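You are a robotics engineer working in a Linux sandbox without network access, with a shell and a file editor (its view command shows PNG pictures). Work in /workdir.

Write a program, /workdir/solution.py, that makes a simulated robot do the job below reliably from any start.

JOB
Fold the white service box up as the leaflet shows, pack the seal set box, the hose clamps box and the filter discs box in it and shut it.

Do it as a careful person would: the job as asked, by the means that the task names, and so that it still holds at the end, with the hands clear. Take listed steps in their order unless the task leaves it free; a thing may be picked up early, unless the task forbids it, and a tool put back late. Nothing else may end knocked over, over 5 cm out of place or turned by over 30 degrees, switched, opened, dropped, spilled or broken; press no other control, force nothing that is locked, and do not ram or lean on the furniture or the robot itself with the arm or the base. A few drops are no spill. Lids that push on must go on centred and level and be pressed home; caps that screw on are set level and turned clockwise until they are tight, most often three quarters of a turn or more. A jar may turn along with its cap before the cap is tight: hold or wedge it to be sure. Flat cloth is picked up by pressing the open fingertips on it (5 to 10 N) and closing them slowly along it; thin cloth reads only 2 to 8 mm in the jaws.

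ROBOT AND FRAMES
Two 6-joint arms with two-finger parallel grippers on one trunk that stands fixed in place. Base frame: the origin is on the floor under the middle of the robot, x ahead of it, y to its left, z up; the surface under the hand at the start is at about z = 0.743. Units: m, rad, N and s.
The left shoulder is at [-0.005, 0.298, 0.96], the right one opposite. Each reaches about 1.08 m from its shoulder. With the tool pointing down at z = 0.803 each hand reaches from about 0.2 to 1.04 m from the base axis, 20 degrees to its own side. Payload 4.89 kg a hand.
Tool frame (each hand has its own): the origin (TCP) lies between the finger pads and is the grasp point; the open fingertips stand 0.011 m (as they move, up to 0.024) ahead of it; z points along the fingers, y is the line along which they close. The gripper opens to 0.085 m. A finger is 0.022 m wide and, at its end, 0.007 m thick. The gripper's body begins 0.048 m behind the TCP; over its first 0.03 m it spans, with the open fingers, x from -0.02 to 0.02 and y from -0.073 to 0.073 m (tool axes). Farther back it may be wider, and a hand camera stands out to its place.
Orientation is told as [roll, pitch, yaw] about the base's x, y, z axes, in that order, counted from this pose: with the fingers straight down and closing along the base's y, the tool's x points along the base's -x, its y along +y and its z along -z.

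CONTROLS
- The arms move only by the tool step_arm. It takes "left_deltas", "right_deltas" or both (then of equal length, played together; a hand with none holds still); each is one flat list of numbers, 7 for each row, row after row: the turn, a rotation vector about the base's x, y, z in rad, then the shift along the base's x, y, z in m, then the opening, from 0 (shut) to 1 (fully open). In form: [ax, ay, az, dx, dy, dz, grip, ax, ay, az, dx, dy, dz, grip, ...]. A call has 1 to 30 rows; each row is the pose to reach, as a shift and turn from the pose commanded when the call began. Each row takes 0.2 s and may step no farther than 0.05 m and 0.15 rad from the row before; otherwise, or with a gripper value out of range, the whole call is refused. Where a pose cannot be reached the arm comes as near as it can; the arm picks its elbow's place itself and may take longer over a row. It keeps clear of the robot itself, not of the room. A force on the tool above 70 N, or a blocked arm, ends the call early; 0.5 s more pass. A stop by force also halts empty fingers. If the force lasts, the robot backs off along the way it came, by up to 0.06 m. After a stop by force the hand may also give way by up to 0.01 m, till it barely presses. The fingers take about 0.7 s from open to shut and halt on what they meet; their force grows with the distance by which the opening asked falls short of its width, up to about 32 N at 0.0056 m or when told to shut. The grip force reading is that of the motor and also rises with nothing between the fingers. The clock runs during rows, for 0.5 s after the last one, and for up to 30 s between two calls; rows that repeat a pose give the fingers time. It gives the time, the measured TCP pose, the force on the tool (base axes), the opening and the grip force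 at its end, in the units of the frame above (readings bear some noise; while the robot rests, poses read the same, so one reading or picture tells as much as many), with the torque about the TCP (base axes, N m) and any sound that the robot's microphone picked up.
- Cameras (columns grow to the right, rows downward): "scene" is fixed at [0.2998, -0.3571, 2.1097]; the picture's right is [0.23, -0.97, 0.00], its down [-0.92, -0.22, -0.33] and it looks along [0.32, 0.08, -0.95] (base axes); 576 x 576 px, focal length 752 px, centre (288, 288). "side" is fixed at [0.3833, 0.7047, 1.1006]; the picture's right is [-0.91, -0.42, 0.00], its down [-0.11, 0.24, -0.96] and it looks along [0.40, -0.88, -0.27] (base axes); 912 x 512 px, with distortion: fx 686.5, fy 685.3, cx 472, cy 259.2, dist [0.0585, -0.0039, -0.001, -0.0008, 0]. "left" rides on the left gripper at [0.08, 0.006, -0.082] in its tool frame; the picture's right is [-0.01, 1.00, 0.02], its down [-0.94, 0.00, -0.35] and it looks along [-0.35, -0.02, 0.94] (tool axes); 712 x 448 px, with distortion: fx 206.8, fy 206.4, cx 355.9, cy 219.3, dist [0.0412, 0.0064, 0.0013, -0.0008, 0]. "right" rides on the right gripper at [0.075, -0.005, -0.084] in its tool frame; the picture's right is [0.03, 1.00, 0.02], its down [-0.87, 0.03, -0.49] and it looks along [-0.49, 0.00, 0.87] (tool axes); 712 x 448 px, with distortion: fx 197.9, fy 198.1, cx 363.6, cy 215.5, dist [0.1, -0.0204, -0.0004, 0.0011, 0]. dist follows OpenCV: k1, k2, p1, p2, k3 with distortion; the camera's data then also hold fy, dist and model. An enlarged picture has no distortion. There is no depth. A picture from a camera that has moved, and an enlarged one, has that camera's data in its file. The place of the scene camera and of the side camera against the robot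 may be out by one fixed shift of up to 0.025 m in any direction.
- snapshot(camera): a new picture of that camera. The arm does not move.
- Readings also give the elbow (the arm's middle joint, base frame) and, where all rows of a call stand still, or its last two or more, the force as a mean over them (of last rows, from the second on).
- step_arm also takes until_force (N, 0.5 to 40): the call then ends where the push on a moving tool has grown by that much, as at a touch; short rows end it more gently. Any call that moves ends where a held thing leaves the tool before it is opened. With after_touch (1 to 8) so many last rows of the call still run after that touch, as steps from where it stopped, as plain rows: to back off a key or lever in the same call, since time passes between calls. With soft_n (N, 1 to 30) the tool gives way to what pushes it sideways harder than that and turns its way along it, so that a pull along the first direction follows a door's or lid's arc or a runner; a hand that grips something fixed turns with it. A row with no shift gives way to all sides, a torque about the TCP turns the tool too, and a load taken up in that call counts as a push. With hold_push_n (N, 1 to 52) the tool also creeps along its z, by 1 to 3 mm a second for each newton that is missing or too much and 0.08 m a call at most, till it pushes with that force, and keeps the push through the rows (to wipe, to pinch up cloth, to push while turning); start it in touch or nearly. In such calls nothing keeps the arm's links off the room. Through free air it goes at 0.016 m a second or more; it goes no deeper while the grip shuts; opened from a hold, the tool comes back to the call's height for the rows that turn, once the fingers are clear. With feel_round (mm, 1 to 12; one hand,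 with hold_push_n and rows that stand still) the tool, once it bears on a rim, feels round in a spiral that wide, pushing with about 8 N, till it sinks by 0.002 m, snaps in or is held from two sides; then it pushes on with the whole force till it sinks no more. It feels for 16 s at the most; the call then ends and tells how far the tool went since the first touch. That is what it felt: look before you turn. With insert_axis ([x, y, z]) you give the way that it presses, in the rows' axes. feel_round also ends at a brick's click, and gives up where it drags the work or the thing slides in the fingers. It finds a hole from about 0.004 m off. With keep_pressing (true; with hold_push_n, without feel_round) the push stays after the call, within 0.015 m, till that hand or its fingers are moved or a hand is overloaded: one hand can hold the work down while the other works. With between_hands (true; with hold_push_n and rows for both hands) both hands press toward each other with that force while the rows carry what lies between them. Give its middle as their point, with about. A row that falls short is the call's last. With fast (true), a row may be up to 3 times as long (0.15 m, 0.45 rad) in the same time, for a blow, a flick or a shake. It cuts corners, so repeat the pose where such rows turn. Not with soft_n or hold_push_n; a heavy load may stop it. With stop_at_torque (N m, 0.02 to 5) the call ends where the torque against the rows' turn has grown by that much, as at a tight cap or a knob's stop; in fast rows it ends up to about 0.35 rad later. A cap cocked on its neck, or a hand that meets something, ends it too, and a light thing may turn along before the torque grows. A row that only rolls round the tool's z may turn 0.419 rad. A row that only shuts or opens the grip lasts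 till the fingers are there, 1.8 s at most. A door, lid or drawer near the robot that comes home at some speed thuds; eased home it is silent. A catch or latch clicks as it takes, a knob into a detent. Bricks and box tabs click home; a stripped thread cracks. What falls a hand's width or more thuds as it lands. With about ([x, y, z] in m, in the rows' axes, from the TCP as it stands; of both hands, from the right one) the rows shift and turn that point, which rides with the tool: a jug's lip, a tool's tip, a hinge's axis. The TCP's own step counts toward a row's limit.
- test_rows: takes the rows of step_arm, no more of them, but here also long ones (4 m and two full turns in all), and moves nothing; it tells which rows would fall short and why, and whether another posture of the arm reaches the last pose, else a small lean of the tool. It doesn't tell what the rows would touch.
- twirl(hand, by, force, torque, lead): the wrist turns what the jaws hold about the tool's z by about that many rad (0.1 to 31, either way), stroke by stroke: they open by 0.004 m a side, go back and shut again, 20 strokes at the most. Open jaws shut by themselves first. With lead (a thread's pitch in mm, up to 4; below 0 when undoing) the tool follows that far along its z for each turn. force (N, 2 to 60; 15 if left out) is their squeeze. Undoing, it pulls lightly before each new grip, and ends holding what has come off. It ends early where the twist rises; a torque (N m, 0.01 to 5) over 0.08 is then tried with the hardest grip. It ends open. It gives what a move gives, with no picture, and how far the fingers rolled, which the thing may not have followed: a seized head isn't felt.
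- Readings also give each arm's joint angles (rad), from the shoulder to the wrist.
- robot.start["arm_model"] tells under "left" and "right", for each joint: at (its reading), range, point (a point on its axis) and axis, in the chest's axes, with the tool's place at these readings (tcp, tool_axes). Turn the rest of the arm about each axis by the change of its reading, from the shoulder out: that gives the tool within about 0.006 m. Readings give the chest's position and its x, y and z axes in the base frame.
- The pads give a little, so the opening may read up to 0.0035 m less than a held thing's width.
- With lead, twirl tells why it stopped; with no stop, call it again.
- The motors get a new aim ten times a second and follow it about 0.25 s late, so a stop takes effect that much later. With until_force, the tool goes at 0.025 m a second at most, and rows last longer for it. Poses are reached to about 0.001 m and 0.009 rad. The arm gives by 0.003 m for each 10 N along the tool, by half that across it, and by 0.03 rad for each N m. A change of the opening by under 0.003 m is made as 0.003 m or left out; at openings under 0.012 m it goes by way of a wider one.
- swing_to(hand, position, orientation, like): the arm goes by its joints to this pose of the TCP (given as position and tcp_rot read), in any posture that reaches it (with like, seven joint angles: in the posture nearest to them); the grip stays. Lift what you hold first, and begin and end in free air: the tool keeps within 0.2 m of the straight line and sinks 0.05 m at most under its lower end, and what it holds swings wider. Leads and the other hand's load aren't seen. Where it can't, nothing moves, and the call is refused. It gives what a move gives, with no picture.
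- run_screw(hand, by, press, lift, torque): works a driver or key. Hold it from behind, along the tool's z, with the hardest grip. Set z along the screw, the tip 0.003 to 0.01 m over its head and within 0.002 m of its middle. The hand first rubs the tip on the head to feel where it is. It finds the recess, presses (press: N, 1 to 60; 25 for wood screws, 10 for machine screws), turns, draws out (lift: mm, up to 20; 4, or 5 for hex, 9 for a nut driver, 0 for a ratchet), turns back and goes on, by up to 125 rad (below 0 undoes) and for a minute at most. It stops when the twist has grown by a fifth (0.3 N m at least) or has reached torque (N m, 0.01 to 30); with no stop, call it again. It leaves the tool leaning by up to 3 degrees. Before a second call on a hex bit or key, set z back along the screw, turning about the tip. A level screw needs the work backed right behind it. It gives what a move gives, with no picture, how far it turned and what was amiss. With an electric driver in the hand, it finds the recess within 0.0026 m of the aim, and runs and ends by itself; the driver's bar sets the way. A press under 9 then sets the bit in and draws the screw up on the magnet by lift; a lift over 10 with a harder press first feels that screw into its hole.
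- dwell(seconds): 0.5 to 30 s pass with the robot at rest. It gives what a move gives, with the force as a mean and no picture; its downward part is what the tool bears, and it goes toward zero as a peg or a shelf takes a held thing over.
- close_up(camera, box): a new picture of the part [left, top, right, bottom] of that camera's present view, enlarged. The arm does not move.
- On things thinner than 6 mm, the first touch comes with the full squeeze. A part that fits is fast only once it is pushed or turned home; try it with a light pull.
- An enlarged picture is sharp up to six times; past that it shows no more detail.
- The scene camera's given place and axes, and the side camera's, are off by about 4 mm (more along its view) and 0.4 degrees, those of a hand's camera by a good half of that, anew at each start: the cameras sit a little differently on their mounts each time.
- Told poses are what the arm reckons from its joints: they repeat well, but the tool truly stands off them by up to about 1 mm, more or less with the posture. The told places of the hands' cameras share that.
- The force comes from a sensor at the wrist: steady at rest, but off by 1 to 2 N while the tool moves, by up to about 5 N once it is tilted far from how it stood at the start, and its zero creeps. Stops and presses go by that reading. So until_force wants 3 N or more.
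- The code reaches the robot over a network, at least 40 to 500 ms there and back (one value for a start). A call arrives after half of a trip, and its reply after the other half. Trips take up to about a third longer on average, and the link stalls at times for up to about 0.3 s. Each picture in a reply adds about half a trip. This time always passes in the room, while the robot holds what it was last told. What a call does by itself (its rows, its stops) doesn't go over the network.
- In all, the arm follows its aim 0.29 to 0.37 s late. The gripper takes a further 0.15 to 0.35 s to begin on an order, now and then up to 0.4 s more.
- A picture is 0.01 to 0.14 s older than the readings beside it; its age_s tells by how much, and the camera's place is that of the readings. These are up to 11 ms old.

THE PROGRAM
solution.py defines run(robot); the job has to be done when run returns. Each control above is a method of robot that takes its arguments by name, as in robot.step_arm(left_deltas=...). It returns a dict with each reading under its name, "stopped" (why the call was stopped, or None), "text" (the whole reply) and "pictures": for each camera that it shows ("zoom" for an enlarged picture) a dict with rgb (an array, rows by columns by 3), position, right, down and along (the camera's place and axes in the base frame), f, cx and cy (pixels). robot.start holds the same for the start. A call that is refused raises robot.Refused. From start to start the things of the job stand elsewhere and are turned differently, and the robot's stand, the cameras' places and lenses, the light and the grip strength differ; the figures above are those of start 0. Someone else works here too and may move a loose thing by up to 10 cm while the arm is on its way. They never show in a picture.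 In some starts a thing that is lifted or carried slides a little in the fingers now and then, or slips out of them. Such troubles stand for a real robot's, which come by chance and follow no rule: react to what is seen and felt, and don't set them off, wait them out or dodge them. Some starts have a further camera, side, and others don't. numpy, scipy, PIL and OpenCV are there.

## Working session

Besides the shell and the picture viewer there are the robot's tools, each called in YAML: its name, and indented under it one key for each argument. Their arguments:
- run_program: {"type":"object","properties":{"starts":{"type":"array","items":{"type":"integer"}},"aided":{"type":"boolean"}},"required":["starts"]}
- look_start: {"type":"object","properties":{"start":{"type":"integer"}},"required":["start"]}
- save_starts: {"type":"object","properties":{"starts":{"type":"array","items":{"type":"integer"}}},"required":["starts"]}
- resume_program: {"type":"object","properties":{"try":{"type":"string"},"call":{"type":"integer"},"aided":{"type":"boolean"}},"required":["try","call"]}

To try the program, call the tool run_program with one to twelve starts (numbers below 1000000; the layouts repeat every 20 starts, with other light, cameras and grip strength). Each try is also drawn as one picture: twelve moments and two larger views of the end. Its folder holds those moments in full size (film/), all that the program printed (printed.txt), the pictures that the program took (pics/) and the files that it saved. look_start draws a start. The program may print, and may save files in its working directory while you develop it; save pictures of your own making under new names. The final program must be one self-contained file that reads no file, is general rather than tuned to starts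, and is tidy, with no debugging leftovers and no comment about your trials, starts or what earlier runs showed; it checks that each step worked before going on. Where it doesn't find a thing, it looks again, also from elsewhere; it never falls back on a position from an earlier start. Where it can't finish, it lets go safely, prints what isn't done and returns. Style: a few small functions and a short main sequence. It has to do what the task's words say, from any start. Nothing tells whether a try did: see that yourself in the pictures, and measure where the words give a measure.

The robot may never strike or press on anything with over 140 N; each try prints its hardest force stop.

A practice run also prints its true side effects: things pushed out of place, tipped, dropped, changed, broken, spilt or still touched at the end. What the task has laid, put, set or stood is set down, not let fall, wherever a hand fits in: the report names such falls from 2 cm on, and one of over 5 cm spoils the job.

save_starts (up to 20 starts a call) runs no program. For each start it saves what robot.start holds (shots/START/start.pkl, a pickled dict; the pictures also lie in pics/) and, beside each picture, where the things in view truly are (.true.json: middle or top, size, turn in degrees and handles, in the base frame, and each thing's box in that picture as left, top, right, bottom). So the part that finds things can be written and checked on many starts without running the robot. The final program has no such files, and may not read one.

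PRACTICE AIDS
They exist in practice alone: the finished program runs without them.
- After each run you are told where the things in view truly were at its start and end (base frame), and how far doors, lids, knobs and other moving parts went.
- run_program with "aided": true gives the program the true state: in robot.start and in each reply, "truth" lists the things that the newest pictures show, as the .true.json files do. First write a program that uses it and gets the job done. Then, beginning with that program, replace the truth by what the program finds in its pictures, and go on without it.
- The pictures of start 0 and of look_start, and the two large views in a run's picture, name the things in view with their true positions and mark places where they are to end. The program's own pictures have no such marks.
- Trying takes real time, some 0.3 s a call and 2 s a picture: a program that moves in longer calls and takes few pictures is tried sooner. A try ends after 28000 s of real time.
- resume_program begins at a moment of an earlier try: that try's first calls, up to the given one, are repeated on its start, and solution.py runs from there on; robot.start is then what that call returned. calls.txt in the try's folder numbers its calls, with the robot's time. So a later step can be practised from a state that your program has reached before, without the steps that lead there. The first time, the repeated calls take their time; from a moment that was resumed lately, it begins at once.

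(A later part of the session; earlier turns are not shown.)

View /workdir/my/a.png

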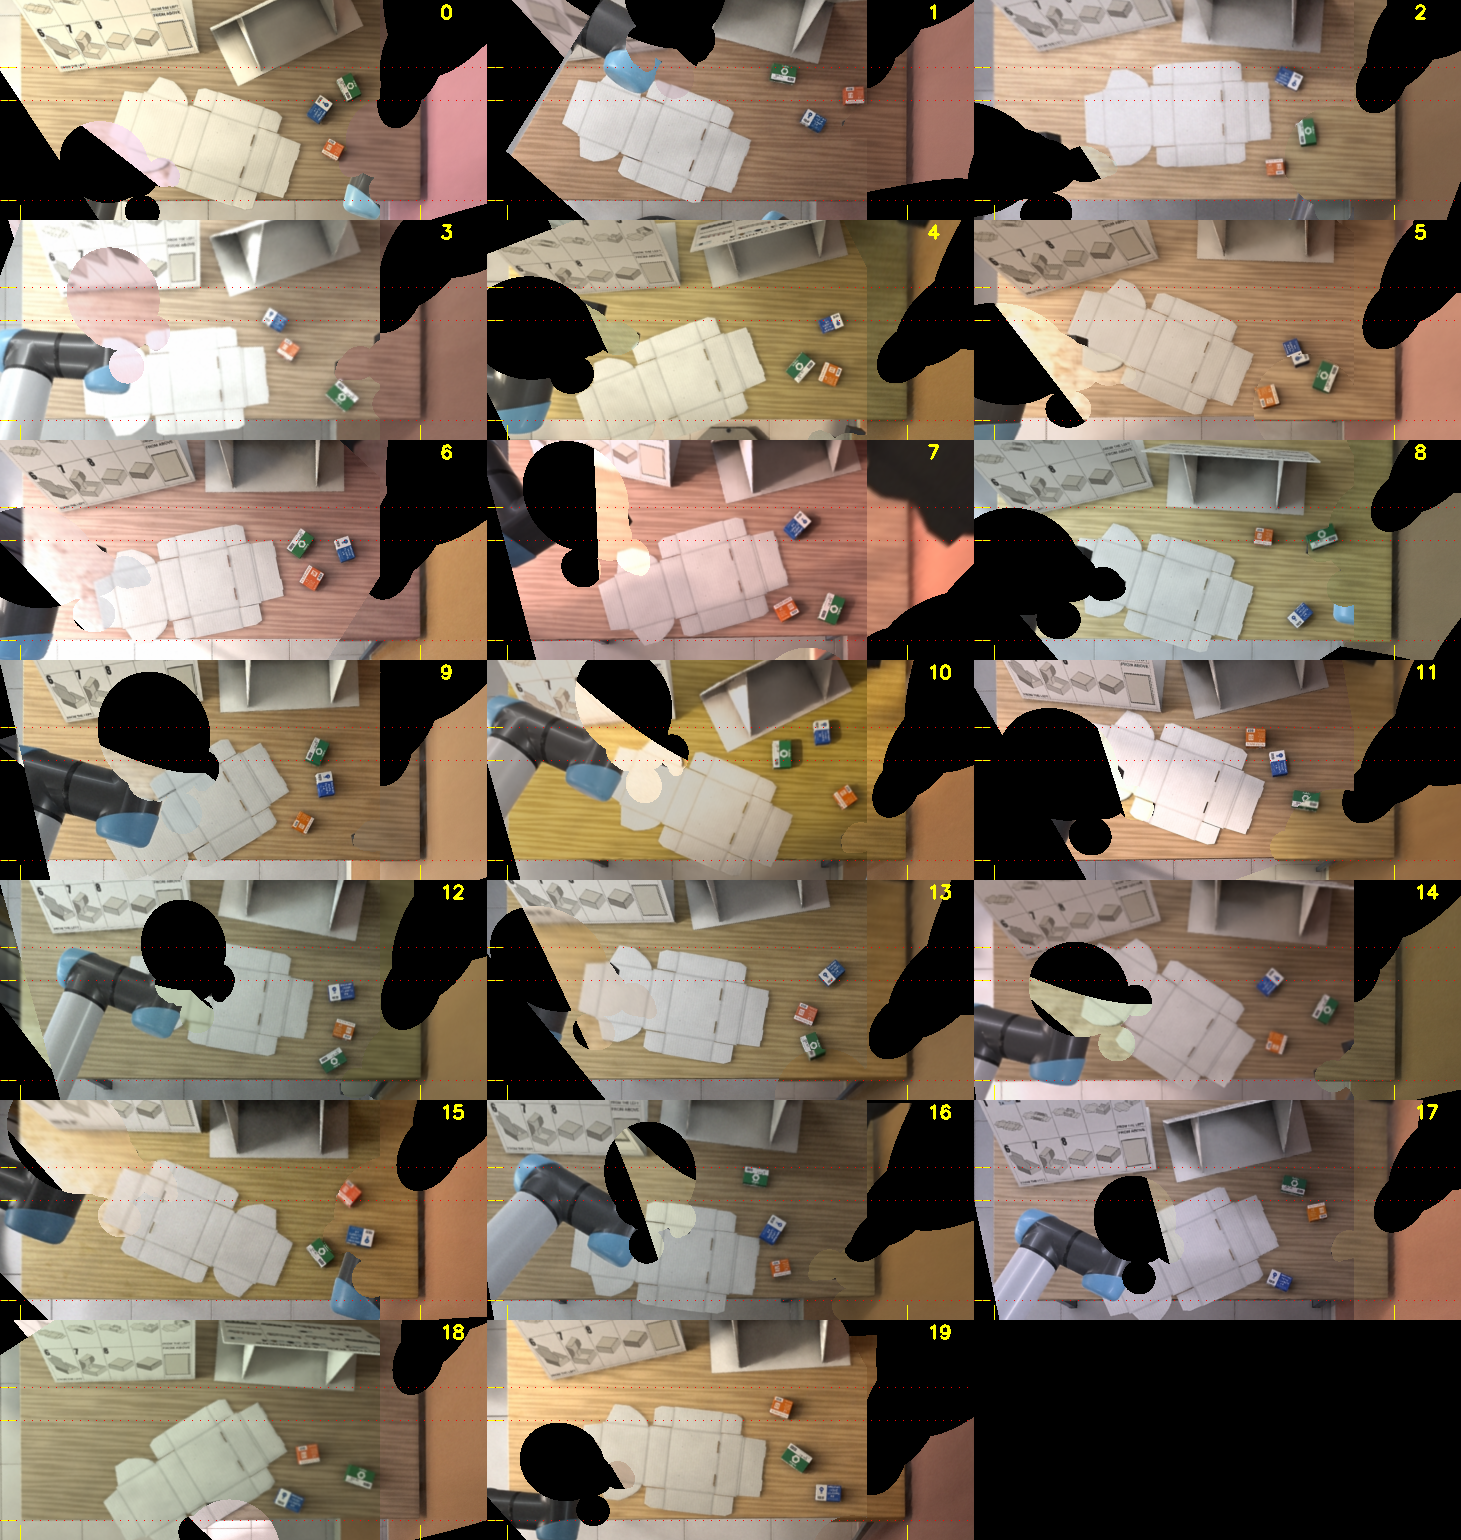

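```bash
cd /workdir && ls && wc -l src/* dev/*
```

```text
b.sh
dev
keep
last.sh
my
p.sh
pics
runs
shots
solution.py
src
start0
  155 src/10_motion.py
  200 src/20_sight.py
   10 src/25_table.py
  242 src/40_fold.py
   65 dev/aid.py
   23 dev/e1.py
   17 dev/e2.py
   79 dev/lib0.py
    5 dev/t.py
  796 total
```

```bash
cd /workdir && cat src/10_motion.py src/20_sight.py src/25_table.py
```

```text
import re

import numpy as np
import cv2
from scipy import ndimage, optimize
from scipy.spatial.transform import Rotation

HANDS = ('left', 'right')
POINTING_DOWN = np.diag([-1.0, 1.0, -1.0])
X, Y, Z = np.eye(3)
FULL_GAP = 85.0
HALF_FINGER = 11.0


class Failed(Exception):
    """A step that could not be done."""


def sin(degrees):
    return np.sin(np.radians(degrees))


def cos(degrees):
    return np.cos(np.radians(degrees))


def unit(vector):
    return np.asarray(vector, float) / np.linalg.norm(vector)


def turn(axis, degrees):
    return Rotation.from_rotvec(unit(axis) * np.radians(degrees)).as_matrix()


def finger_length(gap):
    """How far the fingertips stand ahead of the TCP at this opening."""
    return np.sqrt(57.5 ** 2 - (gap / 2 - 6) ** 2) - 33.2


class Pose:
    """A hand's pose in the base frame: the point between the fingertips, the tool's axes, the opening."""

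    def __init__(self, tip, axes, gap):
        self.tip, self.axes, self.gap = np.asarray(tip, float), axes, gap
        self.tcp = self.tip - axes[:, 2] * finger_length(gap)

    def shifted(self, by):
        return Pose(self.tip + by, self.axes, self.gap)

    def opened(self, gap):
        return Pose(self.tip, self.axes, gap)

    def jaws(self, gap):
        """The pose that only the jaws' moving leads to."""
        return Pose(self.tcp + self.axes[:, 2] * finger_length(gap), self.axes, gap)

    def way_to(self, goal, step):
        """Poses along the straight way to the goal, one for each row."""
        spin = Rotation.from_matrix(goal.axes @ self.axes.T).as_rotvec()
        angle = np.linalg.norm(spin)
        length = np.linalg.norm(goal.tip - self.tip) + abs(finger_length(goal.gap) - finger_length(self.gap))
        rows = int(np.ceil(max(1, length / step, angle / 0.13)))
        return [Pose(self.tip + (goal.tip - self.tip) * t, Rotation.from_rotvec(spin * t).as_matrix() @ self.axes,
                     self.gap + (goal.gap - self.gap) * t) for t in np.arange(1, rows + 1) / rows]


class Rig:
    """The robot, with its last reading and the poses that its hands were told."""

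    def __init__(self, robot):
        self.robot, self.reading = robot, robot.start
        self.trim = {hand: np.zeros(6) for hand in HANDS}
        self.told = {hand: self.measured(hand) for hand in HANDS}

    def measured(self, hand):
        axes = Rotation.from_euler('xyz', self.reading[hand + '_tcp_rot']).as_matrix() @ POINTING_DOWN
        gap = float(np.clip(1000 * self.reading[hand + '_width'], 0, FULL_GAP))
        return Pose(1000 * np.array(self.reading[hand + '_position']) + axes[:, 2] * finger_length(gap), axes, gap)

    def force(self, hand):
        return np.array(self.reading.get(hand + '_mean force', self.reading[hand + '_ft_force']))

    def rows(self, hand, poses):
        start = self.told[hand]
        return [float(number) for pose in poses for number in (
            *Rotation.from_matrix(pose.axes @ start.axes.T).as_rotvec(),
            *(pose.tcp - start.tcp) / 1000, np.clip(pose.gap / FULL_GAP, 0, 1))]

    def move(self, hand, *goals, step=40, **options):
        """Takes a hand through the goals; tells whether it got to the last one."""
        poses = [self.told[hand]]
        for goal in goals:
            poses += poses[-1].way_to(goal, step)
        poses = poses[1:]
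        while poses:
            part = poses[:30]
            self.reading = self.robot.step_arm(**{hand + '_deltas': self.rows(hand, part)}, **options)
            self.told[hand], done = part[-1], len(part)
            if self.reading['stopped'] or 'short by' in self.reading['text']:
                row = re.search(r'in row (\d+)', self.reading['text'])
                done = int(row[1]) if row else done
                self.told[hand] = part[done - 1]
                self.told = {each: self.measured(each).jaws(self.told[each].gap) for each in HANDS}
                if 'left the tool' not in self.reading['text']:
                    return False
            poses = poses[done:]
        return True

    def move_both(self, ways):
        """Takes both hands through their poses together, one pose for each row."""
        self.reading = self.robot.step_arm(**{hand + '_deltas': self.rows(hand, ways[hand]) for hand in HANDS})
        self.told = {hand: ways[hand][-1] for hand in HANDS}
        if self.reading['stopped'] or 'short by' in self.reading['text']:
            self.told = {hand: self.measured(hand).jaws(self.told[hand].gap) for hand in HANDS}
            return False
        return True

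    def wait(self, seconds):
        self.reading = self.robot.dwell(seconds=seconds)


class Box:
    """The box's frame: origin on the table under the floor's middle, x away from the robot, y toward the lid."""

    def __init__(self, origin, heading):
        self.folds = {}
        self.place(origin, heading)

    def place(self, origin, heading):
        self.origin, self.heading = np.array(origin, float), heading
        to_lid = turn(Z, heading) @ Y
        away = np.cross(to_lid, Z) * np.sign(to_lid[1])
        self.axes = np.column_stack([away, to_lid, Z])
        self.lid_hand, self.front_hand = HANDS if to_lid[1] > 0 else HANDS[::-1]

    def world(self, points):
        return self.origin + np.asarray(points, float) @ self.axes.T

    def local(self, points):
        return (np.asarray(points, float) - self.origin) @ self.axes

    def side_of(self, hand):
        """The direction in which this hand's arm lies."""
        return Y if hand == self.lid_hand else -Y

    def pose(self, tip, up=Z, camera=-X, gap=0):
        """The pose with the fingertips at tip, the wrist toward up and the hand's camera toward camera."""
        along, across = -self.axes @ unit(up), self.axes @ camera
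        across = unit(across - along * (across @ along))
        return Pose(self.world(tip), np.column_stack([across, np.cross(along, across), along]), gap)


def leaning(toward, degrees):
    return Z * cos(degrees) + toward * sin(degrees)



def both_halves(*corners):
    return [*corners, *[(-x, y) for x, y in corners[::-1]]]


def cutting_plan():
    """Each panel's parent and its corners on the flat blank; its crease runs from the last corner to the first."""
    panels = {
        'floor': (None, both_halves((91.5, -76.5), (91.5, 76.5))),
        'front': ('floor', both_halves((92.5, -76.5), (92.5, -141.7))),
        'top': ('front', both_halves((88.5, -141.7), (88.5, -148.5))),
        'inner': ('top', both_halves((88.5, -148.5), (85.5, -210.5), (68, -210.5), (66, -213.5), (34, -213.5), (32, -210.5))),
        'back': ('floor', both_halves((91.5, 76.5), (91.5, 141.5))),
        'lid': ('back', both_halves((87.5, 141.5), (87.5, 284))),
        'flap': ('lid', both_halves((82, 284), (70.5, 341)))}
    wing = [(87.5, 148.5), (98, 151), (110, 158.5), (122, 173), (133, 190), (143, 210), (143, 256.5), (87.5, 278)]
    ear = [(94, 73.5), (94, 133), (144, 133), (154, 113), (154, 73.5)]
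    for side in (1, -1):
        panels['side', side] = 'floor', np.multiply([(91.5, -73.5), (156, -73.5), (156, 73.5), (91.5, 73.5)], (side, 1))
        panels['wing', side] = 'lid', np.multiply(wing, (side, 1))
        for end in (1, -1):
            panels['ear', side, end] = ('side', side), np.multiply(ear, (side, end))
    panels = {name: Panel(*panel) for name, panel in panels.items()}
    for child in panels.values():
        if child.parent:
            parent = panels[child.parent]
            cut = ~child.covers(parent.edge)
            parent.edge, parent.outward = parent.edge[cut], parent.outward[cut]
    return panels


class Panel:
    """A panel of the blank, with points along its cut edges."""

    def __init__(self, parent, corners):
        corners = np.column_stack([corners, np.full(len(corners), 1.5)])
        self.parent, self.hinge = parent, corners[0]
        sense = np.sign(np.cross(corners[-1] - corners[0], corners.mean(0) - corners[0])[2])
        self.axis = unit(corners[-1] - corners[0]) * sense
        self.edge, self.outward = np.zeros((2, 0, 3))
        for a, b in zip(corners, corners[1:]):
            count = int(np.linalg.norm(b - a) / 5)
            self.edge = np.vstack([self.edge, np.linspace(a, b, count + 2)[1:-1]])
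            self.outward = np.vstack([self.outward, np.tile(np.cross(Z, unit(b - a)) * sense, (count, 1))])
        self.area = cv2.dilate(cv2.fillPoly(np.zeros((800, 800), np.uint8), [np.int32(corners[:, :2] + 400.5)], 1), np.ones((5, 5)))

    def covers(self, points):
        columns, rows = np.clip(points[:, :2] + 400.5, 0, 799).astype(int).T
        return self.area[rows, columns] > 0


PANELS = cutting_plan()


def folded(folds):
    """For each panel, the turn and the shift that take it from the flat blank to its place."""
    places = {None: (np.eye(3), np.zeros(3))}
    for name, panel in PANELS.items():
        axes, shift = places[panel.parent]
        own = turn(panel.axis, folds.get(name, 0))
        places[name] = axes @ own, shift + axes @ (panel.hinge - own @ panel.hinge)
    return places


def hand_spheres(pose, with_camera):
    """Spheres that wrap a hand: their middles and radii."""
    half = pose.gap / 2
    parts = [(0, 0, 115, 46), (0, 0, 170, 55), (0, 0, 250, 75)] + [(80, 0, 120, 35)] * with_camera
    for side in (1, -1):
        parts += [(0, side * (half + 4), 8, 17), (0, side * (half + 5), 30, 18),
                  (0, side * (0.8 * half + 20), 58, 26), (0, side * (0.3 * half + 40), 90, 32)]
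    parts = np.array(parts)
    return pose.tip + (parts[:, :3] * [1, 1, -1]) @ pose.axes.T, parts[:, 3]


class View:
    """A picture with its camera, and the hands that stand in its way."""

    def __init__(self, rig, camera, picture):
        self.camera, self.picture = camera, picture
        self.logs = np.log(cv2.GaussianBlur(picture['rgb'].astype(np.float32), (0, 0), 0.7) + 12)
        self.position = 1000 * np.array(picture['position'], float)
        self.axes = np.column_stack([picture[name] for name in ('right', 'down', 'along')])
        self.correct(rig.trim.get(camera, np.zeros(6)))
        spheres = [hand_spheres(rig.measured(hand), hand != camera) for hand in HANDS]
        self.middles, self.radii = (np.concatenate(part) for part in zip(*spheres))

    def correct(self, trim):
        """Shifts and turns the camera, in its own axes."""
        self.position = self.position + self.axes @ trim[:3]
        self.axes = self.axes @ Rotation.from_rotvec(trim[3:]).as_matrix()

    def pixels(self, points):
        picture, seen = self.picture, (points - self.position) @ self.axes
        x, y = np.moveaxis(seen[..., :2] / np.maximum(seen[..., 2:], 1), -1, 0)
        k1, k2, p1, p2, k3 = picture.get('dist', np.zeros(5))
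        r = np.minimum(x * x + y * y, 4)
        bend = 1 + r * (k1 + r * (k2 + r * k3))
        x, y = x * bend + 2 * p1 * x * y + p2 * (r + 2 * x * x), y * bend + 2 * p2 * x * y + p1 * (r + 2 * y * y)
        return (np.where(r < 4, picture['cx'] + picture['f'] * x - 0.5, -9),
                picture['cy'] + picture.get('fy', picture['f']) * y - 0.5)

    def colours(self, points):
        """The logarithms of red, green and blue at these places; not a number where they are out of sight."""
        columns, rows = self.pixels(points)
        colours = np.stack([ndimage.map_coordinates(self.logs[..., k], [rows, columns], order=1, cval=np.nan)
                            for k in range(3)], -1)
        rays, middles = points - self.position, self.middles - self.position
        lengths = np.linalg.norm(rays, axis=-1, keepdims=True)
        along = rays / lengths @ middles.T
        hidden = (along > 0) & (along < lengths + self.radii) & ((middles ** 2).sum(1) - along ** 2 < self.radii ** 2)
        colours[hidden.any(-1)] = np.nan
        return colours

    def paleness(self, points):
        return self.colours(points) @ [-0.4, 0, 1]


def edges_in_sight(view, box, folds, names=PANELS):
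    """Points on these panels' cut edges that no panel hides, and the directions across them in the picture."""
    places, eye = folded(folds), box.local(view.position)
    points, across = [], []
    for name in names:
        panel, (axes, shift) = PANELS[name], places[name]
        own_eye = (eye - shift) @ axes
        edge = panel.edge + Z * 1.5 * np.sign(own_eye[2] - 1.5)
        normals = np.cross(np.cross(Z, panel.outward), own_eye - edge) * np.sign(own_eye[2] - 1.5)
        points.append(edge @ axes.T + shift)
        across.append(normals / np.linalg.norm(normals, axis=1, keepdims=True) @ axes.T)
    points, across = np.vstack(points), np.vstack(across)
    clear = np.ones(len(points), bool)
    for name, panel in PANELS.items():
        axes, shift = places[name]
        starts, end = (points - shift) @ axes, (eye - shift) @ axes
        share = (1.5 - starts[:, 2]) / (end[2] - starts[:, 2] + 1e-9)
        clear &= ~((share > 0.002) & (share < 1) & panel.covers(starts + (end - starts) * share[:, None]))
    return box.world(points[clear]), across[clear] @ box.axes.T


def edge_strength(view, points, across, offsets):
    """How much the paleness falls across the edge points, at these offsets from them."""
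    pixel = np.linalg.norm(points - view.position, axis=1)[:, None, None] / view.picture['f']
    places, half = points[:, None] + across[:, None] * offsets[:, None], across[:, None] * np.maximum(pixel * 1.2, 0.8)
    return view.paleness(places - half) - view.paleness(places + half)


def edge_equations(view, box, reach):
    """For each edge point found in the picture: how the box's and the camera's moving shift it, and its offset."""
    points, across = edges_in_sight(view, box, box.folds)
    offsets = np.linspace(-reach, reach, 41)
    strength = edge_strength(view, points, across, offsets)
    seen = np.isfinite(strength).all(1)
    points, across, strength = points[seen], across[seen], strength[seen]
    best = np.argmax(strength * (1 - 0.3 * (offsets / reach) ** 2), axis=1)
    found = (strength.max(1) > 0.04) & (best > 0) & (best < 40)
    by_box = np.column_stack([across, np.cross(points - box.origin, across)[:, 2]])
    by_camera = -np.hstack([across @ view.axes, np.cross(points - view.position, across) @ view.axes])
    rows = np.hstack([by_box, *[by_camera * (view.camera == hand) for hand in HANDS]])
    return rows[found], offsets[best][found], len(points)


def align(rig, box, views, reaches=(10, 6, 3, 3), height=0.0, cameras=0.0):
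    """Fits the box's place to the edges in the views; tells the share of the edge points in sight that agree."""
    freedom = np.array([30, 30, height, 0.2, *np.tile(np.repeat([0.3, 0.0005], 3), 2) * cameras])
    moved = np.zeros(16)
    for reach in reaches:
        rows, offsets, counts = zip(*[edge_equations(view, box, reach) for view in views])
        rows, offsets, change = np.vstack(rows) * freedom, np.concatenate(offsets), np.zeros(16)
        for _ in range(8):
            weighted = rows.T / (1 + ((offsets - rows @ change) * 4 / reach) ** 2) ** 2
            change = np.linalg.solve(weighted @ rows + np.eye(16), weighted @ offsets - moved)
        moved, step = moved + change, change * freedom
        box.place(box.origin + step[:3], box.heading + np.degrees(step[3]))
        for hand, trim in zip(HANDS, step[4:].reshape(2, 6)):
            rig.trim[hand] = rig.trim[hand] + trim
            for view in views:
                view.correct(trim * (view.camera == hand))
    return np.sum(np.abs(offsets - rows @ change) < 1.5) / max(sum(counts), 40)


def level_grid(frame, xs, ys, z=0):
    return frame.world(np.stack(np.broadcast_arrays(xs[:, None], ys[None, :], z), -1))


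def likeliest_blank(view, level, cell=6):
    """The place at which the flat blank's outline matches the picture best."""
    xs, ys = np.arange(-100, 1320, cell), np.arange(-760, 760, cell)
    pale = view.paleness(level_grid(Box([0, 0, level], 0), xs, ys, 3))
    slopes = np.nan_to_num(np.stack(np.gradient(ndimage.gaussian_filter(pale, 0.7, radius=1)), -1))
    slopes = np.float32(slopes / (np.linalg.norm(slopes, axis=-1, keepdims=True) + 0.04))
    outline = [np.vstack([getattr(panel, part) for panel in PANELS.values()]) for part in ('edge', 'outward')]
    half, best = 354 // cell, (-np.inf,)
    for heading in range(-180, 180, 2):
        points, outward = (part @ turn(Z, heading).T for part in outline)
        pattern = np.zeros((2 * half + 1, 2 * half + 1, 2), np.float32)
        np.add.at(pattern, tuple(np.rint(points[:, :2] / cell + half).astype(int).T), -outward[:, :2])
        _, score, _, (column, row) = cv2.minMaxLoc(cv2.matchTemplate(slopes, pattern, cv2.TM_CCORR))
        best = max(best, (score, xs[row + half], ys[column + half], heading))
    return Box([*best[1:3], level], best[3]), best[0] / len(outline[0])


def woodenness(view, box, points):
    """1 where these places have the hue of the table around the flat blank, 0 where they have the card's."""
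    hue = lambda places: view.colours(places) @ [[1, 0], [-1, 1], [0, -1]]
    rim = np.vstack([panel.edge + panel.outward * 25 for panel in PANELS.values()])
    card = np.nanmedian(hue(box.world(rim * [0.4, 0.8, 2])), axis=0)
    around = hue(box.world(rim)) - card
    wood = np.nanmedian(around[around.sum(1) > np.nanpercentile(around.sum(1), 60)], axis=0)
    return (hue(points) - card) @ wood / (wood @ wood)
```

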